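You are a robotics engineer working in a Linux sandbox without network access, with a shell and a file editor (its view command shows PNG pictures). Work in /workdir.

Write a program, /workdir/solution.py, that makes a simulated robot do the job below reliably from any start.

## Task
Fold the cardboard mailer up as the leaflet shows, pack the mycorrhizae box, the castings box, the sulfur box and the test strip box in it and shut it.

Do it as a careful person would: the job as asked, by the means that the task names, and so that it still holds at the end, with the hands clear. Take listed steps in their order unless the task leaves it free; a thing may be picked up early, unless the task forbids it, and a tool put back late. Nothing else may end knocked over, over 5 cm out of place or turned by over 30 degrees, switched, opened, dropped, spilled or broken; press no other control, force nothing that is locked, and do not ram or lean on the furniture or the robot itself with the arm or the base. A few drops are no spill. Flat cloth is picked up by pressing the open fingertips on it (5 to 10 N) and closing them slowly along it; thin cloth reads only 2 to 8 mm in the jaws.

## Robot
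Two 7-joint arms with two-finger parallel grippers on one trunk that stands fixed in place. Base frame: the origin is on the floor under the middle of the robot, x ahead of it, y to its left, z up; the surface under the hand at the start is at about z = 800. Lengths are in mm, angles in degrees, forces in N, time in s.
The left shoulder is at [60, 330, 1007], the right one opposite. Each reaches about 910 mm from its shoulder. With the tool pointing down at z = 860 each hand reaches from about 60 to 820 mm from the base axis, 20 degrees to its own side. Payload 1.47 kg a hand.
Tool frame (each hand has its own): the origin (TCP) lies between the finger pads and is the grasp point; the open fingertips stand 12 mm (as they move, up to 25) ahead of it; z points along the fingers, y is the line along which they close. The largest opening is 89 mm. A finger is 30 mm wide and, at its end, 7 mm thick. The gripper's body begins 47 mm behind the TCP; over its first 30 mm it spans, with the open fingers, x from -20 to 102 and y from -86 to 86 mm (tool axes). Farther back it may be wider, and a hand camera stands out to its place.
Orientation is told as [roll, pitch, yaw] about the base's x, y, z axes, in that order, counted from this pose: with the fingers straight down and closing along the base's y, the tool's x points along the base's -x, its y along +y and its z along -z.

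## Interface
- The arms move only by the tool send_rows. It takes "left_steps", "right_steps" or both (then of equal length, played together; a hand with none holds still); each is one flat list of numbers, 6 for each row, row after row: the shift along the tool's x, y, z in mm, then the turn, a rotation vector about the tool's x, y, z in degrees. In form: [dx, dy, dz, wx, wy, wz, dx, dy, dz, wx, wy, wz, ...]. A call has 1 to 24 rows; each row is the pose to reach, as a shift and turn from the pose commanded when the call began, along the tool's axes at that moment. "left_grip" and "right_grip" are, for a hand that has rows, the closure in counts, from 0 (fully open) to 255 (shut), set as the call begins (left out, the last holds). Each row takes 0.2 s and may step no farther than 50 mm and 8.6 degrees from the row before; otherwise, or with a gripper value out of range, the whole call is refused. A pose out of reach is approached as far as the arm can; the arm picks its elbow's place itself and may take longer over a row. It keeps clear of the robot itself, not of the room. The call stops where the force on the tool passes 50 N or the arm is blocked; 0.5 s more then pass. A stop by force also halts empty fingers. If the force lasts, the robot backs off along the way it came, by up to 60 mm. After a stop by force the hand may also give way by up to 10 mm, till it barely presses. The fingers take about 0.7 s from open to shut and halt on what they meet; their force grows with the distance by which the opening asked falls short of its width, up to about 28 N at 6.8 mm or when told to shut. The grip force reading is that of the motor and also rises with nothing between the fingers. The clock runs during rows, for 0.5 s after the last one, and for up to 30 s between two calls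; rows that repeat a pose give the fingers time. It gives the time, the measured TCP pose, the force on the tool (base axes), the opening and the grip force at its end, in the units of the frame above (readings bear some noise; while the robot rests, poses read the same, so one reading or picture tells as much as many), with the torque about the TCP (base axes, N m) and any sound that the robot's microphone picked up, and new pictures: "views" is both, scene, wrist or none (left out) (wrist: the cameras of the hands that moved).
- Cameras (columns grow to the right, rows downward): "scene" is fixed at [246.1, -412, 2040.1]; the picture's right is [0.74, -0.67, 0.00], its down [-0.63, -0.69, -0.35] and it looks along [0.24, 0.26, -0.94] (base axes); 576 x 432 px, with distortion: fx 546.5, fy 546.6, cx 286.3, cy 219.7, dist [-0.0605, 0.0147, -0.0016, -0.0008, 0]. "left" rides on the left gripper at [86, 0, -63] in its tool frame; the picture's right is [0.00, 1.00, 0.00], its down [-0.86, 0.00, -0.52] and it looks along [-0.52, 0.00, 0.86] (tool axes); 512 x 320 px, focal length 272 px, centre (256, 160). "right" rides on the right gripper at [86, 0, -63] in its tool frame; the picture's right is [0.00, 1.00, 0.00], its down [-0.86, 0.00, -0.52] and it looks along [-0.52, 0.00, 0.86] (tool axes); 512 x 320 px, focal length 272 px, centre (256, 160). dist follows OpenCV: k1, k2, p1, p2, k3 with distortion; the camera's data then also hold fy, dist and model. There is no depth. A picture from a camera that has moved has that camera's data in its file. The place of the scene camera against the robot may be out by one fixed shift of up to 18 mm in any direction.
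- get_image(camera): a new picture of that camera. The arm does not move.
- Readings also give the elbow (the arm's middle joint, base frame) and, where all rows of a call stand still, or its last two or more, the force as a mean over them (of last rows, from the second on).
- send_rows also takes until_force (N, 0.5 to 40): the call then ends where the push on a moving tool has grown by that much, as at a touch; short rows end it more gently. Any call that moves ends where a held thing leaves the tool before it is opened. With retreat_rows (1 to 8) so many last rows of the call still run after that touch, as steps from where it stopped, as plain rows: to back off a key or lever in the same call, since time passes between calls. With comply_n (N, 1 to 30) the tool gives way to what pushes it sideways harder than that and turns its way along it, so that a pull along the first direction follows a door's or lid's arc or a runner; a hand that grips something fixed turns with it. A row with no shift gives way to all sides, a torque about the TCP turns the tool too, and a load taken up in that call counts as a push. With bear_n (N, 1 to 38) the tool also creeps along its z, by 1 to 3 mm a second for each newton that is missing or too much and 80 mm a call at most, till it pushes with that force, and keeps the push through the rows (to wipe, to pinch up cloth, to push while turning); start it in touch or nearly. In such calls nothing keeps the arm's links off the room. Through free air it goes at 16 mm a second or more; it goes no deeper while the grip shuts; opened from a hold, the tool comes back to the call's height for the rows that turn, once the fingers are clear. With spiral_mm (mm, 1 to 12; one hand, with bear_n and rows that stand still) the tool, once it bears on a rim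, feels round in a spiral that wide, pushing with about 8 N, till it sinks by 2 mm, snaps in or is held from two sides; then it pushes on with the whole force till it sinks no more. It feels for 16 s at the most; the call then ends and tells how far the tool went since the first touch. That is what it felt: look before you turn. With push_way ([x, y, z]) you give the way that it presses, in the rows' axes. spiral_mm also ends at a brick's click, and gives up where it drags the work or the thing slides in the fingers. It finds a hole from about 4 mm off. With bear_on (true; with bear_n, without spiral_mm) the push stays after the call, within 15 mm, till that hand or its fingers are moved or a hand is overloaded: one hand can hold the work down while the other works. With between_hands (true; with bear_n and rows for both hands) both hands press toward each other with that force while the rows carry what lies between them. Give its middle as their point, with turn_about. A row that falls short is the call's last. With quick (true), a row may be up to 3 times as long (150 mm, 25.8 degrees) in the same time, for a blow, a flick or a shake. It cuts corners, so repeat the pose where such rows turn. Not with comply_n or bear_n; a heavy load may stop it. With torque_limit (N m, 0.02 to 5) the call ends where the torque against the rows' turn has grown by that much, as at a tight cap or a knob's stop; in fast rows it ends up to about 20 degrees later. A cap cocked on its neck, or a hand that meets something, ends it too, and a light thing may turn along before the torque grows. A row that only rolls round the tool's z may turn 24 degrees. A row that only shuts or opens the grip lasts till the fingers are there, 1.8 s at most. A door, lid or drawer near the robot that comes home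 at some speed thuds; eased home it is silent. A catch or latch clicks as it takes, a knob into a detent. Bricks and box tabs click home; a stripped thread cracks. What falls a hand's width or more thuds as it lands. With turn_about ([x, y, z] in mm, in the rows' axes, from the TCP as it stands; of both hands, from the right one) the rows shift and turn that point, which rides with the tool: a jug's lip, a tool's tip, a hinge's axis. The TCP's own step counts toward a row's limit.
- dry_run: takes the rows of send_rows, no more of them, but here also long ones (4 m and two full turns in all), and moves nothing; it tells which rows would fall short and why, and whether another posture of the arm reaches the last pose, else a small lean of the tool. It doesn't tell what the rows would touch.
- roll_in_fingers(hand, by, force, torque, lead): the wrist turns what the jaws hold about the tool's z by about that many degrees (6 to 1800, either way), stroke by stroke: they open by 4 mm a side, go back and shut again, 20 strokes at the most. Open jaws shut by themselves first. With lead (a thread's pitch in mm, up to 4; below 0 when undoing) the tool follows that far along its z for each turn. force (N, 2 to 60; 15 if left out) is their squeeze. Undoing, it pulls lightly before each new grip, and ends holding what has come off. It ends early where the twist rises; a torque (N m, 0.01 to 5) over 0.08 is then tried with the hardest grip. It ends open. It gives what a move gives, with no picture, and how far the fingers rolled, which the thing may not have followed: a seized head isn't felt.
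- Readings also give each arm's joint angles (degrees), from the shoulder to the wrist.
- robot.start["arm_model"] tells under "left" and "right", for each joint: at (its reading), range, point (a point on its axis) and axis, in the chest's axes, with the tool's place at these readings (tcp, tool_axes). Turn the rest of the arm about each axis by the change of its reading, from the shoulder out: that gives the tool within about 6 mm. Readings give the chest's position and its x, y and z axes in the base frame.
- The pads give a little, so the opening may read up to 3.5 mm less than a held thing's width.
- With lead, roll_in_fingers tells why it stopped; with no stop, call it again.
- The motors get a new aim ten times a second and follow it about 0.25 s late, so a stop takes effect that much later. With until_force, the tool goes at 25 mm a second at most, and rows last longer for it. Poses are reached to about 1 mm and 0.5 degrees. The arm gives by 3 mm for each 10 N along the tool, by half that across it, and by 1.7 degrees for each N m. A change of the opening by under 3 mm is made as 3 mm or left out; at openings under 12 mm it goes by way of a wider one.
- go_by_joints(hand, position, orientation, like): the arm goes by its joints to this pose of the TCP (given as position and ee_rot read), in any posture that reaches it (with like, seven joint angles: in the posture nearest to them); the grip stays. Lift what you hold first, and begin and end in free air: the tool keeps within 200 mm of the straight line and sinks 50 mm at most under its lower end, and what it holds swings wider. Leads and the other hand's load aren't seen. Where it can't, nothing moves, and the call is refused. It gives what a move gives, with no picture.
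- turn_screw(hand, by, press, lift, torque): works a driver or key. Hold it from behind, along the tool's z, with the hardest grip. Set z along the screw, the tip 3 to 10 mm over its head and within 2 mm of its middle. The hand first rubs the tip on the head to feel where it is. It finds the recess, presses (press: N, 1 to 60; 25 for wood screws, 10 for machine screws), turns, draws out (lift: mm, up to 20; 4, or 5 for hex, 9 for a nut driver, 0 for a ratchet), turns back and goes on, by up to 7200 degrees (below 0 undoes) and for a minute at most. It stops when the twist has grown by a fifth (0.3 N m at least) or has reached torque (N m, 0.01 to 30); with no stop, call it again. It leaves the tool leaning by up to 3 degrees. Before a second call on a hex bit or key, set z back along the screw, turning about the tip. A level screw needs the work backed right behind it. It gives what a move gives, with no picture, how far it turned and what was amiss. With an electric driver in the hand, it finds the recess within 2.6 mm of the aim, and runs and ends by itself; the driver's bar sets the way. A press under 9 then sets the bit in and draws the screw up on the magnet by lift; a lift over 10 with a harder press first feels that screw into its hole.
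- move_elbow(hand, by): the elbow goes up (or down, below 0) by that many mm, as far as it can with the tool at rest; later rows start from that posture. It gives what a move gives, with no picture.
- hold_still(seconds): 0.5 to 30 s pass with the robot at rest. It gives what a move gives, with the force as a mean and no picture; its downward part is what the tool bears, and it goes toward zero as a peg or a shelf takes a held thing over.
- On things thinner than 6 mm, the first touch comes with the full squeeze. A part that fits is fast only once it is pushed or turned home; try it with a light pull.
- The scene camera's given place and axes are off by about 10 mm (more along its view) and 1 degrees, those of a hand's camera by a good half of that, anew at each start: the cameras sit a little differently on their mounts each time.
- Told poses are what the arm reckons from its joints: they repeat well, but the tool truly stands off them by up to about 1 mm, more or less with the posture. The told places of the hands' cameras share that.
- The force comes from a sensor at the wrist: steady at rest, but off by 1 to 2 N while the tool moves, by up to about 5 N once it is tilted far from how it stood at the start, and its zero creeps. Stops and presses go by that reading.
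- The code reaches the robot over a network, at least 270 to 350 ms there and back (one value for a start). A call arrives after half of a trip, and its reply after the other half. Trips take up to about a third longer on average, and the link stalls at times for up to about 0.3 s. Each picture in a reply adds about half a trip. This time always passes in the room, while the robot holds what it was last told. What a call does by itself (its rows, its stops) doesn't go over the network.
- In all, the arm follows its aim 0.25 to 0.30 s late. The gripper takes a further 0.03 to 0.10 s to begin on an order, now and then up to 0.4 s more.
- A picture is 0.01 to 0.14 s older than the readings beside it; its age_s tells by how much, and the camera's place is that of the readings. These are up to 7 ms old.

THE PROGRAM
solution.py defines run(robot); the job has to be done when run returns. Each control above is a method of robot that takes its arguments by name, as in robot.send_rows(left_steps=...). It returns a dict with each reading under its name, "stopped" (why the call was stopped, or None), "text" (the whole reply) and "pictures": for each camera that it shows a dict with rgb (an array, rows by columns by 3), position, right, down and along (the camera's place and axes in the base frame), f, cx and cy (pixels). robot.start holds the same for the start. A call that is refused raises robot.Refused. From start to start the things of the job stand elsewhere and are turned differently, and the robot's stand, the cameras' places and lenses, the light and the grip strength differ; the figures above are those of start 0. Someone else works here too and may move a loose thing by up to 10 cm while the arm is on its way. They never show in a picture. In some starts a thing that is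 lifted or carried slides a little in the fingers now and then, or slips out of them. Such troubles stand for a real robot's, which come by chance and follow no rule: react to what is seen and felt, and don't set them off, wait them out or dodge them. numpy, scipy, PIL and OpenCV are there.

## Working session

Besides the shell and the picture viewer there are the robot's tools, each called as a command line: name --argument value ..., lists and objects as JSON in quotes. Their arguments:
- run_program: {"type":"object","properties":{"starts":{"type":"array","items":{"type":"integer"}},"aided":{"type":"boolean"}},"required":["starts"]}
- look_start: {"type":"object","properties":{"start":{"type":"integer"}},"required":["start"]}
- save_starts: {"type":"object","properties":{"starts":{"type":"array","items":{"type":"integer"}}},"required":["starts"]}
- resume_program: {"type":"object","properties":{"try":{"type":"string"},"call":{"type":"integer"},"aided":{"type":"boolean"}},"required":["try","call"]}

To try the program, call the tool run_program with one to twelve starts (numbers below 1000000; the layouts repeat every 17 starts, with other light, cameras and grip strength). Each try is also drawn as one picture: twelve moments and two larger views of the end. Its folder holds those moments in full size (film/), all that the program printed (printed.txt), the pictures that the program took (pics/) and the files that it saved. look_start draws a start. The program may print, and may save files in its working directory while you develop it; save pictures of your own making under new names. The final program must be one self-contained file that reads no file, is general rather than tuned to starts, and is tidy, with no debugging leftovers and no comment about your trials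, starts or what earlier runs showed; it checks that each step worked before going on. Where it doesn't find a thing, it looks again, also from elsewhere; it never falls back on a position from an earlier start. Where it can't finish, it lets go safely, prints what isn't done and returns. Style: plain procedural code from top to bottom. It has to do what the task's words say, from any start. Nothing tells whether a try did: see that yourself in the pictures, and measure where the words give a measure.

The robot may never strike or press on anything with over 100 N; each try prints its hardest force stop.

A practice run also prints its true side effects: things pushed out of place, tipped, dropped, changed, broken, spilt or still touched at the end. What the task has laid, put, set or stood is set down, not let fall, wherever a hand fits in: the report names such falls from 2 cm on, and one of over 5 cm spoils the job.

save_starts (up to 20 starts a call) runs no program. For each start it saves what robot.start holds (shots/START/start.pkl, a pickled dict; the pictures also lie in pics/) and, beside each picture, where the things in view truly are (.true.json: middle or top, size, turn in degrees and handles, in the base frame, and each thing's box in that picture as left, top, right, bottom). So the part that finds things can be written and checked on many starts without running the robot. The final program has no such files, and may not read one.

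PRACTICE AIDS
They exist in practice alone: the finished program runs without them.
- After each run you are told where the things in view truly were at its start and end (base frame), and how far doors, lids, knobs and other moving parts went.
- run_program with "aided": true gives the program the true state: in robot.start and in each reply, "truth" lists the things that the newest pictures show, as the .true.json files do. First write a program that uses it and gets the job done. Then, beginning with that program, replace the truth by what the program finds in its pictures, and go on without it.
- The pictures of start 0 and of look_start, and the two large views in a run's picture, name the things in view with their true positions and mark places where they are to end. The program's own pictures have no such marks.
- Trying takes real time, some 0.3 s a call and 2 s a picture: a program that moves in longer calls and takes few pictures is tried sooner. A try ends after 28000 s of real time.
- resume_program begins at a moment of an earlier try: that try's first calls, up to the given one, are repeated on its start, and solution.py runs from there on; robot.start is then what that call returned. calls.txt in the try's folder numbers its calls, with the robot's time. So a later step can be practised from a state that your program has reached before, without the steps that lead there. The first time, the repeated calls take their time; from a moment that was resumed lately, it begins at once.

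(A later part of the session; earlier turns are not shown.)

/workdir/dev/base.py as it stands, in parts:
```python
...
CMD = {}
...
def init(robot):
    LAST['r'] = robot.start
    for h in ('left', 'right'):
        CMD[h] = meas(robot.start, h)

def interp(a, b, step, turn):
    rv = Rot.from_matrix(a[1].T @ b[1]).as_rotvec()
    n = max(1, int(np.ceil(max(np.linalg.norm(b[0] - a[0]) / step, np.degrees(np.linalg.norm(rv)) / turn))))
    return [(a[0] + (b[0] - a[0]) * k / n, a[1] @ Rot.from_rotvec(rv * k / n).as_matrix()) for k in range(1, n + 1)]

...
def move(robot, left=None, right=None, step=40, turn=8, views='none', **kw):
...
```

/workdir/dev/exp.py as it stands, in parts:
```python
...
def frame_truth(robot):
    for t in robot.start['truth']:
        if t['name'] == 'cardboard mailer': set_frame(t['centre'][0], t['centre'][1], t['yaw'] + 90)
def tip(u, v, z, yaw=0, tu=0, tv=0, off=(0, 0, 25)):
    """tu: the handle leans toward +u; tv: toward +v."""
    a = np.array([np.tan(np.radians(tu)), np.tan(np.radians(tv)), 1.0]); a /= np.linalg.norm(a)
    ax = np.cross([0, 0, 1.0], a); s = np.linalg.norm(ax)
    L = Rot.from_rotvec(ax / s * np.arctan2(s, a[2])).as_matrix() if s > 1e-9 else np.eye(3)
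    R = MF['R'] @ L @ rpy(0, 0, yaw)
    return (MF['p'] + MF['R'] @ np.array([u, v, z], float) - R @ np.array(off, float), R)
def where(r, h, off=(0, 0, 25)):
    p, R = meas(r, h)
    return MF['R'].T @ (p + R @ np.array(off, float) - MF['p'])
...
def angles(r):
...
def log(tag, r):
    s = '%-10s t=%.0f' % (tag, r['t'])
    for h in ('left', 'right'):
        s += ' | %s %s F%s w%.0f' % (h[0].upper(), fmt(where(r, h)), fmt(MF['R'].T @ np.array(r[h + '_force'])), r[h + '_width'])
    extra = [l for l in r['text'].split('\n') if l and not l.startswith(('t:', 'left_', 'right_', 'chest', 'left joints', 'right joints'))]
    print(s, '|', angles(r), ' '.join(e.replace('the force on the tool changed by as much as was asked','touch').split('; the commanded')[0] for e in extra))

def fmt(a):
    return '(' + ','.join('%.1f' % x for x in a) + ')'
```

run_program --starts '[13]' --aided true

```text
start 13: the program ran to its end; ended at 27 s after 16 calls; force stops 0; side effects: kit box is still touched; picture: runs/009_start13/film.png
truly, at the start (base frame, mm): cardboard mailer middle [532.0, -6.0, 801.0], turned -90.0 degrees; mycorrhizae box middle [448.0, 248.0, 810.0], turned -4.0 degrees; cardboard mailer inside top [536.0, -6.0, 803.0], turned -90.0 degrees; castings box middle [564.0, 258.0, 810.0], turned -18.0 degrees; sulfur box middle [454.0, -289.0, 810.0], turned -6.0 degrees; test strip box middle [548.0, -291.0, 810.0], turned 0.0 degrees; cardboard mailer right front ear middle [454.0, -112.0, 801.0], turned to -0.0 degrees (shut 90.0, open 0.0); cardboard mailer front wall middle [454.0, -5.0, 801.0], turned to 0.0 degrees (shut 90.0, open 0.0); cardboard mailer right outer wall middle [531.0, -121.0, 801.0], turned to -0.0 degrees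 (shut 90.0, open 0.0); cardboard mailer right wall top middle [531.0, -151.0, 801.0], turned to -0.0 degrees (shut 90.0, open 0.0); cardboard mailer right inner wall middle [530.0, -180.0, 801.0], turned to -0.0 degrees (shut 90.0, open 0.0); cardboard mailer left front ear middle [456.0, 102.0, 801.0], turned to -0.0 degrees (shut 90.0, open 0.0); cardboard mailer right back ear middle [607.0, -114.0, 801.0], turned to 0.0 degrees (shut 90.0, open 0.0); cardboard mailer left inner wall middle [533.0, 168.0, 801.0], turned to -0.0 degrees (shut 90.0, open 0.0); cardboard mailer left wall top middle [533.0, 139.0, 801.0], turned to -0.0 degrees (shut 90.0, open 0.0); cardboard mailer left outer wall middle [533.0, 109.0, 801.0], turned to -0.0 degrees (shut 90.0, open 0.0)
truly, at the end (base frame, mm): cardboard mailer middle [534.0, -7.0, 801.0], turned -90.0 degrees; mycorrhizae box middle [448.0, 248.0, 810.0], turned -4.0 degrees; cardboard mailer inside top [538.0, -7.0, 803.0], turned -90.0 degrees; castings box middle [564.0, 258.0, 810.0], turned -18.0 degrees; sulfur box middle [454.0, -289.0, 810.0], turned -6.0 degrees; test strip box middle [548.0, -291.0, 810.0], turned 0.0 degrees; cardboard mailer left outer wall middle [534.0, 108.0, 802.0], turned to 0.0 degrees (shut 90.0, open 0.0); cardboard mailer left back ear middle [610.0, 100.0, 802.0], turned to 0.0 degrees (shut 90.0, open 0.0); cardboard mailer left wall top middle [534.0, 138.0, 802.0], turned to -0.0 degrees (shut 90.0, open 0.0); cardboard mailer back wall middle [612.0, -7.0, 801.0], turned to 0.0 degrees (shut 90.0, open 0.0); cardboard mailer front wall middle [456.0, -7.0, 802.0], turned to 1.3 degrees (shut 90.0, open 0.0); cardboard mailer left front ear middle [457.0, 100.0, 802.0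], turned to 0.0 degrees (shut 90.0, open 0.0); cardboard mailer right front ear middle [458.0, -114.0, 802.0], turned to 0.0 degrees (shut 90.0, open 0.0); cardboard mailer left inner wall middle [534.0, 167.0, 802.0], turned to -0.0 degrees (shut 90.0, open 0.0); cardboard mailer left lid wing middle [689.0, 90.0, 802.0], turned to 0.0 degrees (shut 90.0, open 0.0); cardboard mailer lid middle [688.0, -7.0, 802.0], turned to -0.0 degrees (shut 90.0, open 0.0)
truly, parts that move: cardboard mailer right front ear turns from 90 (shut) to 0 (open) degrees: -0 at the start, -0 to -0 on the way, 0 at the end; cardboard mailer front wall turns from 90 (shut) to 0 (open) degrees: 0 at the start, 0 to 1.7 on the way, 1.3 at the end; cardboard mailer right outer wall turns from 90 (shut) to 0 (open) degrees: -0 at the start, -0 to -0 on the way, 0 at the end; cardboard mailer right wall top turns from 90 (shut) to 0 (open) degrees: -0 at the start, -0 to -0 on the way, -0 at the end; cardboard mailer right inner wall turns from 90 (shut) to 0 (open) degrees: -0 at the start, -0 to -0 on the way, -0 at the end; cardboard mailer left front ear turns from 90 (shut) to 0 (open) degrees: -0 at the start, -0 to -0 on the way, 0 at the end; cardboard mailer right back ear turns from 90 (shut) to 0 (open) degrees: 0 at the start, 0 to 0 on the way, 0 at the end; cardboard mailer left inner wall turns from 90 (shut) to 0 (open) degrees: -0 at the start, -0 to -0 on the way, -0 at the end
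table      t=10 | L (12.1,58.5,7.4) F(-9.1,8.0,23.2) w0 | R (-124.6,-44.8,1.4) F(-0.1,0.1,0.3) w0 | @[532, -6, 801] -1 tilt0 
pre        t=11 | L (12.6,58.3,7.4) F(-8.2,7.1,23.2) w0 | R (-118.9,-44.6,0.4) F(-3.6,-0.7,1.1) w0 | @[533, -6, 801] 0 tilt0 
a2         t=12 | L (12.9,57.8,7.3) F(-7.4,6.7,22.6) w0 | R (-118.3,-45.1,2.4) F(-2.3,-0.6,-0.1) w0 | @[533, -6, 801] 0 tilt0 F=1 
a4         t=13 | L (13.0,57.7,7.3) F(-8.9,7.9,25.0) w0 | R (-117.8,-44.3,4.2) F(-2.0,0.1,-0.6) w0 | @[534, -7, 801] 0 tilt0 F=1 
a6         t=14 | L (13.1,57.6,7.3) F(-9.2,7.5,25.1) w0 | R (-117.4,-44.9,6.4) F(-0.1,0.1,0.0) w0 | @[534, -7, 801] 0 tilt0 F=1 
a10        t=16 | L (13.2,57.6,7.3) F(-9.0,7.4,25.0) w0 | R (-116.4,-44.8,9.9) F(-0.2,-0.3,-0.1) w0 | @[534, -7, 801] 0 tilt0 F=1 
a15        t=17 | L (13.2,57.6,7.3) F(-9.0,7.3,25.0) w0 | R (-115.4,-44.8,14.3) F(-0.2,0.0,-0.2) w0 | @[534, -7, 801] 0 tilt0 F=1 
a25        t=19 | L (13.3,57.5,7.3) F(-8.7,7.1,24.6) w0 | R (-111.9,-44.3,23.6) F(-0.1,-0.2,-0.2) w0 | @[534, -7, 801] 0 tilt0 F=1 
a35        t=21 | L (13.3,57.5,7.3) F(-8.5,7.0,24.6) w0 | R (-107.2,-44.8,31.6) F(-0.1,-0.1,0.0) w0 | @[534, -7, 801] 0 tilt0 F=1 
a45        t=23 | L (13.4,57.4,7.3) F(-8.4,7.0,24.6) w0 | R (-101.2,-44.4,38.8) F(0.1,-0.2,0.1) w0 | @[534, -7, 801] 0 tilt0 F=1 
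a60        t=24 | L (13.5,57.5,7.2) F(-8.4,6.9,24.5) w0 | R (-90.6,-44.9,46.8) F(-0.1,-0.3,0.1) w0 | @[534, -7, 801] 0 tilt0 F=1 
off        t=26 | L (13.5,57.3,7.2) F(-7.6,6.2,24.3) w0 | R (-128.5,-44.5,50.5) F(-0.3,0.0,0.0) w0 | @[534, -7, 801] 0 tilt0 F=1
```

```bash
cd /workdir; cat >> dev/exp.py <<'E'
def ext(w):
    return float(np.interp(w, [0, 7.7, 19.2, 37.2, 54.4, 72.4, 89.2], [25, 25.4, 25.9, 25.0, 22.6, 18.3, 11.5]))
def grip(w):
    return int(round(np.interp(w, [0, 7.7, 19.2, 37.2, 54.4, 72.4, 89.2], [255, 230, 200, 150, 100, 50, 0])))
E
cat dev/base.py dev/exp.py > solution.py; cat >> solution.py <<'E'

def run(robot):
    init(robot); frame_truth(robot)
    o = (0, 0, ext(72))
    r = move(robot, left=tip(25, 60, 150, 90), right=tip(-125, -100, 100, 0), left_grip=grip(72), right_grip=255)
    r = move(robot, left=tip(25, 0, 60, 180, 15, 0, o), right=tip(-125, -28, 60, 0)); log('up', r)
    r = move(robot, left=tip(25, 0, 12, 180, 15, 0, o), right=tip(-125, -28, 10, 0)); log('up', r)
    r = move(robot, left=tip(25, 0, -2, 180, 15, 0, o), until_force=5, step=2)
    r = move(robot, left=[CMD['left']] * 4, bear_n=25, bear_on=True)
    r = move(robot, right=tip(-124, -28, 0.5, 0), step=3); log('table', r)
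    u0 = -120.3
    r = move(robot, right=tip(u0 + 3, -28, 0.5, 0), step=2); log('pre', r)
    rad = 53
    arc = lambda a: tip(u0 + 3 + rad * (1 - np.cos(np.radians(a))), -28, 0.5 + rad * np.sin(np.radians(a)), 0)
    for aa in [[3, 6, 10], [15, 20], [25, 30, 35], [40, 45], [50, 55, 60]]:
        r = move(robot, right=[arc(a) for a in aa], views='wrist'); log('a%d' % aa[-1], r)
    r = move(robot, right=tip(-130, -28, 50, 0), views='both'); log('off', r)
    r = robot.hold_still(seconds=10); log('wait', r)
E
```

```text
(no output)
```

run_program --starts '[13]' --aided true

```text
start 13: the program ran to its end; ended at 36 s after 14 calls; force stops 0; side effects: kit box is still touched; picture: runs/010_start13/film.png
truly, at the start (base frame, mm): cardboard mailer middle [532.0, -6.0, 801.0], turned -90.0 degrees; mycorrhizae box middle [448.0, 248.0, 810.0], turned -4.0 degrees; cardboard mailer inside top [536.0, -6.0, 803.0], turned -90.0 degrees; castings box middle [564.0, 258.0, 810.0], turned -18.0 degrees; sulfur box middle [454.0, -289.0, 810.0], turned -6.0 degrees; test strip box middle [548.0, -291.0, 810.0], turned 0.0 degrees; cardboard mailer right front ear middle [454.0, -112.0, 801.0], turned to -0.0 degrees (shut 90.0, open 0.0); cardboard mailer front wall middle [454.0, -5.0, 801.0], turned to 0.0 degrees (shut 90.0, open 0.0); cardboard mailer right outer wall middle [531.0, -121.0, 801.0], turned to -0.0 degrees (shut 90.0, open 0.0); cardboard mailer right wall top middle [531.0, -151.0, 801.0], turned to -0.0 degrees (shut 90.0, open 0.0); cardboard mailer right inner wall middle [530.0, -180.0, 801.0], turned to -0.0 degrees (shut 90.0, open 0.0); cardboard mailer left front ear middle [456.0, 102.0, 801.0], turned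 to -0.0 degrees (shut 90.0, open 0.0); cardboard mailer right back ear middle [607.0, -114.0, 801.0], turned to 0.0 degrees (shut 90.0, open 0.0); cardboard mailer left inner wall middle [533.0, 168.0, 801.0], turned to -0.0 degrees (shut 90.0, open 0.0); cardboard mailer left wall top middle [533.0, 139.0, 801.0], turned to -0.0 degrees (shut 90.0, open 0.0); cardboard mailer left outer wall middle [533.0, 109.0, 801.0], turned to -0.0 degrees (shut 90.0, open 0.0)
truly, at the end (base frame, mm): cardboard mailer middle [532.0, -6.0, 801.0], turned -90.0 degrees; mycorrhizae box middle [448.0, 248.0, 810.0], turned -4.0 degrees; cardboard mailer inside top [536.0, -6.0, 803.0], turned -90.0 degrees; castings box middle [564.0, 258.0, 810.0], turned -18.0 degrees; sulfur box middle [454.0, -289.0, 810.0], turned -6.0 degrees; test strip box middle [548.0, -291.0, 810.0], turned 0.0 degrees; cardboard mailer back wall middle [610.0, -7.0, 802.0], turned to 0.0 degrees (shut 90.0, open 0.0); cardboard mailer front wall middle [454.0, -6.0, 802.0], turned to 0.5 degrees (shut 90.0, open 0.0); cardboard mailer right front ear middle [455.0, -113.0, 802.0], turned to -0.0 degrees (shut 90.0, open 0.0); cardboard mailer right back ear middle [608.0, -114.0, 802.0], turned to 0.0 degrees (shut 90.0, open 0.0); cardboard mailer left back ear middle [610.0, 100.0, 802.0], turned to 0.0 degrees (shut 90.0, open 0.0); cardboard mailer right outer wall middle [531.0, -121.0, 802.0], turned to 0.0 degrees (shut 90.0, open 0.0); cardboard mailer left outer wall middle [533.0, 109.0, 801.0], turned to 0.0 degrees (shut 90.0, open 0.0); cardboard mailer lid middle [687.0, -7.0, 802.0], turned to -0.0 degrees (shut 90.0, open 0.0); cardboard mailer right wall top middle [531.0, -151.0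, 802.0], turned to -0.0 degrees (shut 90.0, open 0.0); cardboard mailer left wall top middle [533.0, 139.0, 802.0], turned to -0.0 degrees (shut 90.0, open 0.0)
truly, parts that move: cardboard mailer right front ear turns from 90 (shut) to 0 (open) degrees: -0 at the start, -0 to -0 on the way, -0 at the end; cardboard mailer front wall turns from 90 (shut) to 0 (open) degrees: 0 at the start, 0 to 0.5 on the way, 0.5 at the end; cardboard mailer right outer wall turns from 90 (shut) to 0 (open) degrees: -0 at the start, -0 to -0 on the way, 0 at the end; cardboard mailer right wall top turns from 90 (shut) to 0 (open) degrees: -0 at the start, -0 to -0 on the way, -0 at the end; cardboard mailer right inner wall turns from 90 (shut) to 0 (open) degrees: -0 at the start, -0 to -0 on the way, -0 at the end; cardboard mailer left front ear turns from 90 (shut) to 0 (open) degrees: -0 at the start, -0 to -0 on the way, 0 at the end; cardboard mailer right back ear turns from 90 (shut) to 0 (open) degrees: 0 at the start, 0 to 0 on the way, 0 at the end; cardboard mailer left inner wall turns from 90 (shut) to 0 (open) degrees: -0 at the start, -0 to -0 on the way, -0 at the end
up         t=7 | L (23.3,0.1,54.7) F(0.3,0.5,0.1) w71 | R (-125.4,-27.9,59.5) F(-0.5,0.0,0.2) w0 | @[532, -6, 801] 0 tilt0 
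up         t=8 | L (23.4,-0.0,5.4) F(0.1,0.0,0.4) w71 | R (-124.9,-28.4,9.0) F(-0.1,0.0,-0.2) w0 | @[532, -6, 801] 0 tilt0 
table      t=14 | L (23.6,-0.5,-1.2) F(-4.0,4.4,25.7) w74 | R (-124.4,-28.7,0.0) F(-0.1,0.0,0.2) w0 | @[532, -6, 801] 0 tilt0 
pre        t=15 | L (23.7,-0.5,-1.2) F(-3.7,4.4,25.5) w74 | R (-119.7,-28.2,0.2) F(-3.3,-0.7,1.4) w0 | @[532, -6, 801] 0 tilt0 
a10        t=17 | L (23.7,-0.5,-1.2) F(-3.7,4.4,25.5) w74 | R (-116.3,-27.9,9.8) F(0.0,-0.1,-0.3) w0 | @[532, -6, 801] 0 tilt0 
a20        t=18 | L (23.8,-0.5,-1.2) F(-3.7,4.3,25.5) w74 | R (-114.8,-28.4,18.3) F(-0.2,0.0,-0.3) w0 | @[532, -6, 801] 0 tilt0 
a35        t=20 | L (23.8,-0.5,-1.2) F(-3.7,4.4,25.5) w74 | R (-107.9,-28.6,31.1) F(-0.2,-0.2,-0.2) w0 | @[532, -6, 801] 0 tilt0 
a45        t=22 | L (23.8,-0.5,-1.2) F(-3.8,4.3,25.7) w74 | R (-101.8,-28.3,37.5) F(-0.2,-0.1,0.0) w0 | @[532, -6, 801] 0 tilt0 
a60        t=23 | L (23.9,-0.5,-1.2) F(-3.6,4.4,25.3) w74 | R (-91.1,-28.4,46.1) F(-0.1,-0.1,-0.1) w0 | @[532, -6, 801] 0 tilt0 
off        t=25 | L (23.9,-0.5,-1.2) F(-3.7,4.2,25.5) w74 | R (-128.7,-28.7,49.7) F(-0.2,0.0,0.2) w0 | @[532, -6, 801] 0 tilt0 
wait       t=36 | L (24.0,-0.7,-1.2) F(-3.3,4.0,25.2) w74 | R (-128.9,-28.6,49.6) F(-0.1,-0.1,-0.1) w0 | @[532, -6, 801] 0 tilt0
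```

```bash
cd /workdir; cat dev/base.py dev/exp.py > solution.py; cat >> solution.py <<'E'

def run(robot):
    init(robot); frame_truth(robot)
    o = (0, 0, ext(72))
    r = move(robot, left=tip(25, 60, 150, 90), right=tip(-125, -100, 100, 0), left_grip=grip(72), right_grip=255)
    r = move(robot, left=tip(25, 0, 60, 180, 15, 0, o), right=tip(-125, -28, 60, 0))
    r = move(robot, left=tip(25, 0, 12, 180, 15, 0, o), right=tip(-125, -28, 10, 0))
    r = move(robot, left=tip(25, 0, -2, 180, 15, 0, o), until_force=5, step=2)
    r = move(robot, left=[CMD['left']] * 4, bear_n=25, bear_on=True)
    r = move(robot, right=tip(-124, -28, 1, 0), step=3); log('table', r)
    u0 = -120.3
    for d in (1, 3, 5, 7):
        r = move(robot, right=tip(u0 + d, -28, 1, 0), step=2); log('pre%d' % d, r); print(r['right_ee_rot'])
    rad = 53
    arc = lambda a: tip(u0 + 7 + rad * (1 - np.cos(np.radians(a))), -28, 1 + rad * np.sin(np.radians(a)), 0)
    for aa in [[1.5], [3], [6], [10], [15, 20], [25, 30, 35], [40, 45], [50, 55, 60]]:
        r = move(robot, right=[arc(a) for a in aa], views='wrist'); log('a%d' % aa[-1], r)
    r = move(robot, right=tip(-130, -28, 50, 0), views='both'); log('off', r)
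    r = robot.hold_still(seconds=10); log('wait', r)
E
```

```text
(no output)
```

run_program --starts '[13]' --aided true

```text
start 13: the program ran to its end; ended at 43 s after 20 calls; force stops 0; side effects: kit box is still touched; picture: runs/011_start13/film.png
truly, at the start (base frame, mm): cardboard mailer middle [532.0, -6.0, 801.0], turned -90.0 degrees; mycorrhizae box middle [448.0, 248.0, 810.0], turned -4.0 degrees; cardboard mailer inside top [536.0, -6.0, 803.0], turned -90.0 degrees; castings box middle [564.0, 258.0, 810.0], turned -18.0 degrees; sulfur box middle [454.0, -289.0, 810.0], turned -6.0 degrees; test strip box middle [548.0, -291.0, 810.0], turned 0.0 degrees; cardboard mailer right front ear middle [454.0, -112.0, 801.0], turned to -0.0 degrees (shut 90.0, open 0.0); cardboard mailer front wall middle [454.0, -5.0, 801.0], turned to 0.0 degrees (shut 90.0, open 0.0); cardboard mailer right outer wall middle [531.0, -121.0, 801.0], turned to -0.0 degrees (shut 90.0, open 0.0); cardboard mailer right wall top middle [531.0, -151.0, 801.0], turned to -0.0 degrees (shut 90.0, open 0.0); cardboard mailer right inner wall middle [530.0, -180.0, 801.0], turned to -0.0 degrees (shut 90.0, open 0.0); cardboard mailer left front ear middle [456.0, 102.0, 801.0], turned to -0.0 degrees (shut 90.0, open 0.0); cardboard mailer right back ear middle [607.0, -114.0, 801.0], turned to 0.0 degrees (shut 90.0, open 0.0); cardboard mailer left inner wall middle [533.0, 168.0, 801.0], turned to -0.0 degrees (shut 90.0, open 0.0); cardboard mailer left wall top middle [533.0, 139.0, 801.0], turned to -0.0 degrees (shut 90.0, open 0.0); cardboard mailer left outer wall middle [533.0, 109.0, 801.0], turned to -0.0 degrees (shut 90.0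, open 0.0)
truly, at the end (base frame, mm): cardboard mailer middle [533.0, -7.0, 801.0], turned -90.0 degrees; mycorrhizae box middle [448.0, 248.0, 810.0], turned -4.0 degrees; cardboard mailer inside top [537.0, -7.0, 803.0], turned -90.0 degrees; castings box middle [564.0, 258.0, 810.0], turned -18.0 degrees; sulfur box middle [454.0, -289.0, 810.0], turned -6.0 degrees; test strip box middle [548.0, -291.0, 810.0], turned 0.0 degrees; cardboard mailer back wall middle [612.0, -7.0, 802.0], turned to 0.0 degrees (shut 90.0, open 0.0); cardboard mailer front wall middle [456.0, -7.0, 802.0], turned to 0.1 degrees (shut 90.0, open 0.0); cardboard mailer left back ear middle [610.0, 100.0, 802.0], turned to 0.0 degrees (shut 90.0, open 0.0); cardboard mailer right back ear middle [610.0, -114.0, 802.0], turned to 0.0 degrees (shut 90.0, open 0.0); cardboard mailer left outer wall middle [533.0, 108.0, 802.0], turned to 0.1 degrees (shut 90.0, open 0.0); cardboard mailer right outer wall middle [534.0, -122.0, 802.0], turned to 0.0 degrees (shut 90.0, open 0.0); cardboard mailer right front ear middle [457.0, -114.0, 802.0], turned to 0.0 degrees (shut 90.0, open 0.0); cardboard mailer lid middle [688.0, -7.0, 802.0], turned to -0.0 degrees (shut 90.0, open 0.0); cardboard mailer left wall top middle [533.0, 138.0, 802.0], turned to 0.0 degrees (shut 90.0, open 0.0); cardboard mailer right wall top middle [534.0, -152.0, 802.0], turned to -0.0 degrees (shut 90.0, open 0.0)
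truly, parts that move: cardboard mailer right front ear turns from 90 (shut) to 0 (open) degrees: -0 at the start, -0 to -0 on the way, 0 at the end; cardboard mailer front wall turns from 90 (shut) to 0 (open) degrees: 0 at the start, 0 to 0.1 on the way, 0.1 at the end; cardboard mailer right outer wall turns from 90 (shut) to 0 (open) degrees: -0 at the start, -0 to -0 on the way, 0 at the end; cardboard mailer right wall top turns from 90 (shut) to 0 (open) degrees: -0 at the start, -0 to -0 on the way, -0 at the end; cardboard mailer right inner wall turns from 90 (shut) to 0 (open) degrees: -0 at the start, -0 to -0 on the way, -0 at the end; cardboard mailer left front ear turns from 90 (shut) to 0 (open) degrees: -0 at the start, -0 to -0 on the way, 0 at the end; cardboard mailer right back ear turns from 90 (shut) to 0 (open) degrees: 0 at the start, 0 to 0 on the way, 0 at the end; cardboard mailer left inner wall turns from 90 (shut) to 0 (open) degrees: -0 at the start, -0 to -0 on the way, -0 at the end
table      t=14 | L (23.6,-0.5,-1.2) F(-3.9,4.5,25.7) w74 | R (-124.4,-28.5,1.1) F(0.0,-0.1,0.2) w0 | @[532, -6, 801] 0 tilt0 
pre1       t=15 | L (23.6,-0.5,-1.2) F(-3.8,4.4,25.5) w74 | R (-119.8,-28.4,1.0) F(0.0,0.0,-0.1) w0 | @[532, -6, 801] 0 tilt0 
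[-0.1, 0.1, 0.2]
pre3       t=16 | L (23.7,-0.5,-1.2) F(-3.6,4.4,25.3) w74 | R (-119.6,-28.3,0.9) F(-4.4,-0.7,1.3) w0 | @[532, -6, 801] 0 tilt0 
[-0.2, 0.3, 0.2]
pre5       t=18 | L (23.8,-0.5,-1.2) F(-3.3,4.3,25.2) w74 | R (-119.5,-28.2,1.0) F(-7.9,-2.3,3.3) w0 | @[532, -6, 801] 0 tilt0 
[-0.3, 0.5, 0.3]
pre7       t=19 | L (23.8,-0.4,-1.2) F(-3.1,4.3,25.1) w74 | R (-119.5,-28.5,1.1) F(-11.9,-2.0,4.3) w0 | @[532, -6, 801] 0 tilt0 
[-0.4, 0.8, 0.4]
a1         t=20 | L (23.9,-0.4,-1.2) F(-3.0,4.3,25.1) w74 | R (-119.4,-28.6,1.1) F(-11.2,-1.7,2.0) w0 | @[532, -6, 801] 0 tilt0 
a3         t=21 | L (24.6,-1.0,-1.2) F(-1.8,3.8,24.5) w74 | R (-117.9,-28.3,2.0) F(-7.8,-0.7,-0.2) w0 | @[533, -7, 801] 0 tilt0 
a6         t=22 | L (24.6,-0.8,-1.3) F(-2.3,4.2,24.9) w74 | R (-113.0,-28.2,6.3) F(-0.2,0.0,-0.1) w0 | @[533, -7, 801] 0 tilt0 
a10        t=23 | L (24.6,-0.8,-1.4) F(-1.9,4.4,25.2) w74 | R (-112.7,-28.2,10.4) F(-0.2,0.0,0.0) w0 | @[533, -7, 801] 0 tilt0 
a20        t=25 | L (24.6,-0.8,-1.4) F(-1.7,4.2,25.2) w74 | R (-110.8,-28.8,19.1) F(0.1,-0.4,-0.1) w0 | @[533, -7, 801] 0 tilt0 
a35        t=27 | L (24.6,-0.8,-1.4) F(-1.7,4.4,25.2) w74 | R (-103.9,-27.9,31.6) F(-0.4,0.2,-0.2) w0 | @[533, -7, 801] 0 tilt0 
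a45        t=28 | L (24.6,-0.8,-1.4) F(-1.7,4.3,25.2) w74 | R (-98.4,-28.5,38.1) F(-0.2,-0.1,-0.3) w0 | @[533, -7, 801] 0 tilt0 
a60        t=30 | L (24.6,-0.8,-1.4) F(-1.7,4.2,25.2) w74 | R (-87.3,-28.4,46.8) F(-0.4,0.1,0.1) w0 | @[533, -7, 801] 0 tilt0 
off        t=32 | L (24.7,-0.8,-1.4) F(-1.7,4.2,25.1) w74 | R (-130.2,-27.4,49.6) F(-0.2,-0.3,0.0) w0 | @[533, -7, 801] 0 tilt0 
wait       t=43 | L (24.7,-0.9,-1.4) F(-1.5,4.0,25.0) w74 | R (-130.2,-27.5,49.5) F(-0.1,-0.1,-0.1) w0 | @[533, -7, 801] 0 tilt0
```

```bash
cd /workdir; cat dev/base.py dev/exp.py > solution.py; cat >> solution.py <<'E'

def run(robot):
    init(robot); frame_truth(robot)
    o = (0, 0, ext(72))
    w = 45; oa = (0, -w / 2, ext(w))
    r = move(robot, left=tip(35, 60, 150, 90), right=tip(-125, -100, 100, -60), left_grip=grip(72), right_grip=grip(w))
    r = move(robot, left=tip(35, 0, 60, 180, 15, 0, o), right=tip(-112, -28, 60, -90, -8, 0, oa))
    r = move(robot, left=tip(35, 0, 12, 180, 15, 0, o), right=tip(-112, -28, 10, -90, -8, 0, oa))
    r = move(robot, left=tip(35, 0, -2, 180, 15, 0, o), until_force=5, step=2)
    r = move(robot, left=[CMD['left']] * 4, bear_n=25, bear_on=True)
    def lg(t, r):
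        log(t, r); print('      A', fmt(where(r, 'right', oa)), r['right_width'])
    r = move(robot, right=tip(-109, -28, 1.2, -90, -8, 0, oa), step=3); lg('table', r)
    u0 = -104.8
    for d in (2, 4):
        r = move(robot, right=tip(u0 + d, -28, 1.2, -90, -8, 0, oa), step=2); lg('pre%d' % d, r)
    rad = 53
    arc = lambda a: tip(u0 + 4 + rad * (1 - np.cos(np.radians(a))), -28, 1.2 + rad * np.sin(np.radians(a)), -90, -8 - a / 3, 0, oa)
    for aa in [[3], [6], [10], [15, 20], [25, 30, 35], [40, 45], [50, 55, 60]]:
        r = move(robot, right=[arc(a) for a in aa], views='wrist'); lg('a%d' % aa[-1], r)
    r = move(robot, right=tip(-130, -28, 70, -90, -20, 0, oa), views='both'); log('off', r)
    r = robot.hold_still(seconds=10); log('wait', r)
E
```

```text
(no output)
```

run_program --starts '[13]' --aided true

```text
start 13: the program ran to its end; ended at 40 s after 17 calls; force stops 0; side effects: kit box is still touched; picture: runs/012_start13/film.png
truly, at the start (base frame, mm): cardboard mailer middle [532.0, -6.0, 801.0], turned -90.0 degrees; mycorrhizae box middle [448.0, 248.0, 810.0], turned -4.0 degrees; cardboard mailer inside top [536.0, -6.0, 803.0], turned -90.0 degrees; castings box middle [564.0, 258.0, 810.0], turned -18.0 degrees; sulfur box middle [454.0, -289.0, 810.0], turned -6.0 degrees; test strip box middle [548.0, -291.0, 810.0], turned 0.0 degrees; cardboard mailer right front ear middle [454.0, -112.0, 801.0], turned to -0.0 degrees (shut 90.0, open 0.0); cardboard mailer front wall middle [454.0, -5.0, 801.0], turned to 0.0 degrees (shut 90.0, open 0.0); cardboard mailer right outer wall middle [531.0, -121.0, 801.0], turned to -0.0 degrees (shut 90.0, open 0.0); cardboard mailer right wall top middle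 [531.0, -151.0, 801.0], turned to -0.0 degrees (shut 90.0, open 0.0); cardboard mailer right inner wall middle [530.0, -180.0, 801.0], turned to -0.0 degrees (shut 90.0, open 0.0); cardboard mailer left front ear middle [456.0, 102.0, 801.0], turned to -0.0 degrees (shut 90.0, open 0.0); cardboard mailer right back ear middle [607.0, -114.0, 801.0], turned to 0.0 degrees (shut 90.0, open 0.0); cardboard mailer left inner wall middle [533.0, 168.0, 801.0], turned to -0.0 degrees (shut 90.0, open 0.0); cardboard mailer left wall top middle [533.0, 139.0, 801.0], turned to -0.0 degrees (shut 90.0, open 0.0); cardboard mailer left outer wall middle [533.0, 109.0, 801.0], turned to -0.0 degrees (shut 90.0, open 0.0)
truly, at the end (base frame, mm): cardboard mailer middle [532.0, -6.0, 802.0], turned -90.0 degrees; mycorrhizae box middle [448.0, 248.0, 810.0], turned -4.0 degrees; cardboard mailer inside top [536.0, -6.0, 803.0], turned -90.0 degrees; castings box middle [564.0, 258.0, 810.0], turned -18.0 degrees; sulfur box middle [454.0, -289.0, 810.0], turned -6.0 degrees; test strip box middle [548.0, -291.0, 810.0], turned 0.0 degrees; cardboard mailer back wall middle [610.0, -7.0, 801.0], turned to 0.0 degrees (shut 90.0, open 0.0); cardboard mailer front wall middle [455.0, -6.0, 802.0], turned to -0.0 degrees (shut 90.0, open 0.0); cardboard mailer right back ear middle [608.0, -114.0, 802.0], turned to 0.0 degrees (shut 90.0, open 0.0); cardboard mailer left back ear middle [610.0, 100.0, 801.0], turned to 0.0 degrees (shut 90.0, open 0.0); cardboard mailer lid middle [687.0, -8.0, 802.0], turned to -0.0 degrees (shut 90.0, open 0.0); cardboard mailer right outer wall middle [531.0, -121.0, 802.0], turned to 0.0 degrees (shut 90.0, open 0.0); cardboard mailer left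 outer wall middle [533.0, 109.0, 802.0], turned to 0.0 degrees (shut 90.0, open 0.0); cardboard mailer right front ear middle [455.0, -113.0, 802.0], turned to -0.0 degrees (shut 90.0, open 0.0); cardboard mailer right wall top middle [531.0, -151.0, 802.0], turned to -0.0 degrees (shut 90.0, open 0.0); cardboard mailer left wall top middle [533.0, 139.0, 802.0], turned to -0.0 degrees (shut 90.0, open 0.0)
truly, parts that move: cardboard mailer right front ear turns from 90 (shut) to 0 (open) degrees: -0 at the start, -0 to -0 on the way, -0 at the end; cardboard mailer front wall turns from 90 (shut) to 0 (open) degrees: 0 at the start, 0 to 0 on the way, -0 at the end; cardboard mailer right outer wall turns from 90 (shut) to 0 (open) degrees: -0 at the start, -0 to -0 on the way, 0 at the end; cardboard mailer right wall top turns from 90 (shut) to 0 (open) degrees: -0 at the start, -0 to -0 on the way, -0 at the end; cardboard mailer right inner wall turns from 90 (shut) to 0 (open) degrees: -0 at the start, -0 to -0 on the way, -0 at the end; cardboard mailer left front ear turns from 90 (shut) to 0 (open) degrees: -0 at the start, -0 to -0 on the way, 0 at the end; cardboard mailer right back ear turns from 90 (shut) to 0 (open) degrees: 0 at the start, 0 to 0 on the way, 0 at the end; cardboard mailer left inner wall turns from 90 (shut) to 0 (open) degrees: -0 at the start, -0 to -0 on the way, -0 at the end
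table      t=14 | L (33.3,-0.5,-1.2) F(-3.7,3.9,26.1) w74 | R (-87.0,-27.5,3.4) F(-0.3,-0.2,0.0) w44 | @[532, -6, 802] 0 tilt0 
      A (-109.5,-27.5,1.4) 44.4
pre2       t=15 | L (33.3,-0.5,-1.2) F(-3.6,3.9,26.0) w74 | R (-81.7,-27.5,4.3) F(-1.1,0.2,1.7) w44 | @[532, -6, 802] 0 tilt0 
      A (-104.1,-27.5,2.3) 44.4
pre4       t=16 | L (33.3,-0.5,-1.1) F(-3.6,3.8,26.2) w74 | R (-80.2,-27.4,5.0) F(-4.0,0.1,4.9) w45 | @[532, -6, 802] 0 tilt0 
      A (-102.6,-27.4,3.1) 45.2
a3         t=18 | L (33.3,-0.5,-1.2) F(-3.5,3.7,26.0) w74 | R (-78.6,-27.8,6.9) F(-0.1,-0.4,0.0) w44 | @[532, -6, 802] 0 tilt0 
      A (-101.0,-27.8,4.5) 44.4
a6         t=19 | L (33.4,-0.5,-1.2) F(-3.5,3.8,26.0) w74 | R (-79.1,-28.0,9.4) F(0.0,0.1,0.1) w44 | @[532, -6, 802] 0 tilt0 
      A (-101.5,-28.0,6.6) 44.4
a10        t=20 | L (33.4,-0.5,-1.2) F(-3.5,3.8,26.0) w74 | R (-79.1,-27.5,14.1) F(0.0,-0.1,0.0) w44 | @[532, -6, 802] 0 tilt0 
      A (-101.3,-27.5,10.7) 44.4
a20        t=22 | L (33.4,-0.5,-1.2) F(-3.3,3.6,25.7) w74 | R (-76.4,-28.0,24.4) F(-0.1,0.0,-0.3) w44 | @[532, -6, 802] 0 tilt0 
      A (-98.4,-28.0,19.8) 44.4
a35        t=24 | L (33.4,-0.5,-1.2) F(-3.5,3.5,26.1) w74 | R (-70.3,-28.1,38.3) F(-0.3,0.2,-0.3) w44 | @[532, -6, 802] 0 tilt0 
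      A (-91.8,-28.0,31.7) 44.4
a45        t=26 | L (33.5,-0.6,-1.2) F(-3.2,3.8,25.6) w74 | R (-64.0,-27.6,45.8) F(-0.1,0.2,0.1) w44 | @[532, -6, 802] 0 tilt0 
      A (-85.1,-27.6,38.0) 44.4
a60        t=27 | L (33.5,-0.7,-1.2) F(-3.2,3.5,25.6) w74 | R (-54.1,-28.4,56.1) F(-0.1,0.3,0.1) w44 | @[532, -6, 802] 0 tilt0 
      A (-74.4,-28.3,46.5) 44.4
off        t=29 | L (33.5,-0.7,-1.2) F(-3.1,3.8,25.4) w74 | R (-109.4,-28.0,76.1) F(0.0,0.3,-0.2) w44 | @[532, -6, 802] 0 tilt0 
wait       t=40 | L (33.7,-0.7,-1.2) F(-2.9,3.4,25.6) w74 | R (-108.7,-27.8,76.1) F(-0.2,0.0,0.0) w44 | @[532, -6, 802] 0 tilt0
```

```bash
cd /workdir; cat dev/base.py dev/exp.py > solution.py; cat >> solution.py <<'E'

def run(robot):
    init(robot); frame_truth(robot)
    o = (0, 0, ext(72))
    w = 45; oa = (0, -w / 2, ext(w))
    r = move(robot, left=tip(35, 60, 150, 90), right=tip(-125, -100, 100, -60), left_grip=grip(72), right_grip=grip(w))
    r = move(robot, left=tip(35, 0, 60, 180, 15, 0, o), right=tip(-112, -28, 60, -90, -7, 0, oa))
    r = move(robot, left=tip(35, 0, 12, 180, 15, 0, o), right=tip(-112, -28, 10, -90, -7, 0, oa))
    r = move(robot, left=tip(35, 0, -2, 180, 15, 0, o), until_force=5, step=2)
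    r = move(robot, left=[CMD['left']] * 4, bear_n=25, bear_on=True)
    def lg(t, r):
        print(t, 'A', fmt(where(r, 'right', oa)), fmt(r['right_force']), r['right_width'], r['right_ee_rot'], angles(r))
    r = move(robot, right=tip(-108, -28, -0.5, -90, -7, 0, oa), step=3); lg('table', r)
    u0 = -104.8
    for d in (2, 4, 6):
        r = move(robot, right=tip(u0 + d, -28, -0.5, -90, -7, 0, oa), step=2); lg('pre%d' % d, r)
    rad = 53
    arc = lambda a: tip(u0 + 6 + rad * (1 - np.cos(np.radians(a))), -28, -0.5 + rad * np.sin(np.radians(a)), -90, -7 - a / 3, 0, oa)
    for aa in [[2], [4], [6], [10], [15, 20], [25, 30, 35], [40, 45], [50, 55, 60]]:
        r = move(robot, right=[arc(a) for a in aa], views='wrist'); lg('a%d' % aa[-1], r)
    r = move(robot, right=tip(-130, -28, 70, -90, -20, 0, oa), views='both'); log('off', r)
    r = robot.hold_still(seconds=10); log('wait', r)
E
```

```text
(no output)
```

run_program --starts '[13]' --aided true

```text
start 13: the program ran to its end; ended at 42 s after 19 calls; force stops 0; side effects: kit box is still touched; picture: runs/013_start13/film.png
truly, at the start (base frame, mm): cardboard mailer middle [532.0, -6.0, 801.0], turned -90.0 degrees; mycorrhizae box middle [448.0, 248.0, 810.0], turned -4.0 degrees; cardboard mailer inside top [536.0, -6.0, 803.0], turned -90.0 degrees; castings box middle [564.0, 258.0, 810.0], turned -18.0 degrees; sulfur box middle [454.0, -289.0, 810.0], turned -6.0 degrees; test strip box middle [548.0, -291.0, 810.0], turned 0.0 degrees; cardboard mailer right front ear middle [454.0, -112.0, 801.0], turned to -0.0 degrees (shut 90.0, open 0.0); cardboard mailer front wall middle [454.0, -5.0, 801.0], turned to 0.0 degrees (shut 90.0, open 0.0); cardboard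 mailer right outer wall middle [531.0, -121.0, 801.0], turned to -0.0 degrees (shut 90.0, open 0.0); cardboard mailer right wall top middle [531.0, -151.0, 801.0], turned to -0.0 degrees (shut 90.0, open 0.0); cardboard mailer right inner wall middle [530.0, -180.0, 801.0], turned to -0.0 degrees (shut 90.0, open 0.0); cardboard mailer left front ear middle [456.0, 102.0, 801.0], turned to -0.0 degrees (shut 90.0, open 0.0); cardboard mailer right back ear middle [607.0, -114.0, 801.0], turned to 0.0 degrees (shut 90.0, open 0.0); cardboard mailer left inner wall middle [533.0, 168.0, 801.0], turned to -0.0 degrees (shut 90.0, open 0.0); cardboard mailer left wall top middle [533.0, 139.0, 801.0], turned to -0.0 degrees (shut 90.0, open 0.0); cardboard mailer left outer wall middle [533.0, 109.0, 801.0], turned to -0.0 degrees (shut 90.0, open 0.0)
truly, at the end (base frame, mm): cardboard mailer middle [536.0, -6.0, 802.0], turned -90.0 degrees; mycorrhizae box middle [448.0, 248.0, 810.0], turned -4.0 degrees; cardboard mailer inside top [540.0, -6.0, 803.0], turned -90.0 degrees; castings box middle [564.0, 258.0, 810.0], turned -18.0 degrees; sulfur box middle [454.0, -289.0, 810.0], turned -6.0 degrees; test strip box middle [548.0, -291.0, 810.0], turned 0.0 degrees; cardboard mailer back wall middle [614.0, -6.0, 802.0], turned to 0.3 degrees (shut 90.0, open 0.0); cardboard mailer front wall middle [459.0, -6.0, 810.0], turned to 17.9 degrees (shut 90.0, open 0.0); cardboard mailer right back ear middle [612.0, -113.0, 802.0], turned to 0.1 degrees (shut 90.0, open 0.0); cardboard mailer left back ear middle [613.0, 101.0, 802.0], turned to 0.2 degrees (shut 90.0, open 0.0); cardboard mailer lid middle [690.0, -6.0, 802.0], turned to 0.1 degrees (shut 90.0,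 open 0.0); cardboard mailer right outer wall middle [535.0, -121.0, 802.0], turned to 0.8 degrees (shut 90.0, open 0.0); cardboard mailer left outer wall middle [536.0, 109.0, 802.0], turned to 0.9 degrees (shut 90.0, open 0.0); cardboard mailer right front ear middle [460.0, -113.0, 809.0], turned to -0.0 degrees (shut 90.0, open 0.0); cardboard mailer right wall top middle [535.0, -151.0, 802.0], turned to -0.0 degrees (shut 90.0, open 0.0); cardboard mailer left wall top middle [536.0, 139.0, 802.0], turned to -0.0 degrees (shut 90.0, open 0.0)
truly, parts that move: cardboard mailer right front ear turns from 90 (shut) to 0 (open) degrees: -0 at the start, -0 to -0 on the way, -0 at the end; cardboard mailer front wall turns from 90 (shut) to 0 (open) degrees: 0 at the start, 0 to 17.9 on the way, 17.9 at the end; cardboard mailer right outer wall turns from 90 (shut) to 0 (open) degrees: -0 at the start, -0 to 1.7 on the way, 0.8 at the end; cardboard mailer right wall top turns from 90 (shut) to 0 (open) degrees: -0 at the start, -0 to -0 on the way, -0 at the end; cardboard mailer right inner wall turns from 90 (shut) to 0 (open) degrees: -0 at the start, -0 to -0 on the way, -0 at the end; cardboard mailer left front ear turns from 90 (shut) to 0 (open) degrees: -0 at the start, -0 to -0 on the way, -0 at the end; cardboard mailer right back ear turns from 90 (shut) to 0 (open) degrees: 0 at the start, 0 to 0.1 on the way, 0.1 at the end; cardboard mailer left inner wall turns from 90 (shut) to 0 (open) degrees: -0 at the start, -0 to -0 on the way, -0 at the end
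table A (-108.3,-28.1,1.0) (-0.2,-0.5,1.7) 44.4 [7.0, 0.1, -90.1] @[532, -6, 802] 0 tilt0
pre2 A (-104.3,-27.9,1.0) (-2.9,-0.4,3.3) 44.9 [6.8, 0.0, -90.0] @[532, -6, 802] 0 tilt0
pre4 A (-103.9,-27.8,1.0) (-5.5,-0.5,4.0) 45.2 [6.6, 0.0, -90.0] @[532, -6, 802] 0 tilt0
pre6 A (-103.7,-27.8,0.5) (-8.3,-1.6,5.3) 46.1 [6.4, 0.0, -89.9] @[532, -6, 802] 0 tilt0
a2 A (-103.7,-27.8,0.6) (-8.1,-1.0,2.6) 46.1 [7.0, -0.1, -89.8] @[532, -6, 802] 0 tilt0
a4 A (-103.5,-28.1,1.3) (-7.1,0.0,-0.1) 45.6 [7.8, -0.2, -89.7] @[532, -6, 802] 0 tilt0
a6 A (-103.4,-28.2,3.2) (-5.9,-1.0,-0.3) 45.6 [8.4, -0.1, -90.1] @[532, -6, 802] 0 tilt1 B=0 F=0
a10 A (-103.0,-28.2,6.9) (-5.8,-0.3,-0.6) 45.2 [9.7, 0.0, -90.0] @[532, -6, 803] 0 tilt2 B=1 F=1
a20 A (-101.5,-28.3,15.1) (-8.7,-0.4,-0.1) 46.1 [12.9, -0.1, -90.0] @[533, -6, 805] 0 tilt4 B=4 F=3 low=0 row=0
a35 A (-98.8,-28.6,27.7) (-13.4,-1.8,1.2) 46.8 [17.6, -0.4, -89.9] @[533, -6, 808] 0 tilt7 B=7 F=7 low=1 row=1
a45 A (-94.2,-28.8,33.9) (-17.6,-3.4,2.2) 47.6 [20.5, -0.4, -89.7] @[535, -6, 809] 0 tilt8 B=8 F=11 low=1 row=1
a60 A (-72.6,-28.0,45.6) (0.0,0.1,0.1) 44.4 [27.1, 0.2, -89.9] @[536, -6, 802] 0 tilt0 F=17 low=0 row=0
off        t=30 | L (37.1,-0.7,-1.3) F(3.7,2.1,24.3) w74 | R (-108.3,-28.4,77.2) F(-0.1,0.1,0.2) w44 | @[536, -6, 802] 0 tilt0 F=17 low=0 row=0 
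wait       t=42 | L (36.9,-0.7,-1.3) F(3.4,2.1,24.5) w74 | R (-108.4,-28.4,77.2) F(0.1,0.2,0.1) w44 | @[536, -6, 802] 0 tilt0 F=17 low=0 row=0
```

```bash
cd /workdir; cat dev/base.py dev/exp.py > solution.py; cat >> solution.py <<'E'

def run(robot):
    init(robot); frame_truth(robot)
    o = (0, 0, ext(72))
    w = 45; oa = (0, -w / 2, ext(w))
    r = move(robot, left=tip(15, 60, 150, 90), right=tip(-125, -100, 100, -60), left_grip=grip(72), right_grip=grip(w))
    r = move(robot, left=tip(5, 20, 60, 180, 20, 0, o), right=tip(-112, -40, 60, -90, -7, 0, oa))
    r = move(robot, left=tip(5, 20, 15, 180, 20, 0, o), right=tip(-112, -40, 10, -90, -7, 0, oa))
    r = move(robot, left=tip(5, 20, -2, 180, 20, 0, o), until_force=5, step=2)
    r = move(robot, left=[CMD['left']] * 4, bear_n=20, bear_on=True)
    def lg(t, r, off=oa):
        print(t, 'A', fmt(where(r, 'right', off)), fmt(r['right_force']), r['right_width'], angles(r))
    r = move(robot, right=tip(-108, -40, -0.5, -90, -7, 0, oa), step=3); lg('table', r)
    u0 = -104.8
    r = move(robot, right=tip(u0 + 3, -40, -0.5, -90, -7, 0, oa), step=2); lg('pre', r)
    rad = 53
    arc = lambda a: tip(u0 + 3 + rad * (1 - np.cos(np.radians(a))), -40, -0.5 + rad * np.sin(np.radians(a)), -90, -7 - a / 3, 0, oa)
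    for aa in [[2, 4, 6, 10], [15, 20], [25, 30, 35], [40, 45]]:
        r = move(robot, right=[arc(a) for a in aa]); lg('a%d' % aa[-1], r)
    r = move(robot, right=[tip(-100, -40, 38, -90, -20, 0, oa), tip(-100, -40, 70, -90, -20, 0, oa)]); lg('off', r)
    r = move(robot, right=tip(-140, -40, 70, -90, -40), right_grip=255); lg('off', r)
    def push(a, rr=42, gap=8.5):
        s, c = np.sin(np.radians(a)), np.cos(np.radians(a))
        return tip(-52 - rr * c - gap * s, -40, 1.5 + rr * s - gap * c, -90, -np.interp(a, [30, 90, 140], [50, 35, 15]))
    r = move(robot, right=push(30), step=20)
    for a in (60, 75, 90, 105, 120, 135):
        r = move(robot, right=[push(b) for b in range(max(30, a - 45), a + 1, 5)]); lg('push%d' % a, r, (0, 0, 25))
        r = move(robot, right=[push(b) for b in range(a, max(30, a - 45) - 1, -5)], views='both' if a == 120 else 'none'); lg('rel', r, (0, 0, 25))
        r = robot.hold_still(seconds=5); lg('wait', r, (0, 0, 25))
    r = robot.hold_still(seconds=30); lg('wait', r, (0, 0, 25))
E
```

```text
(no output)
```

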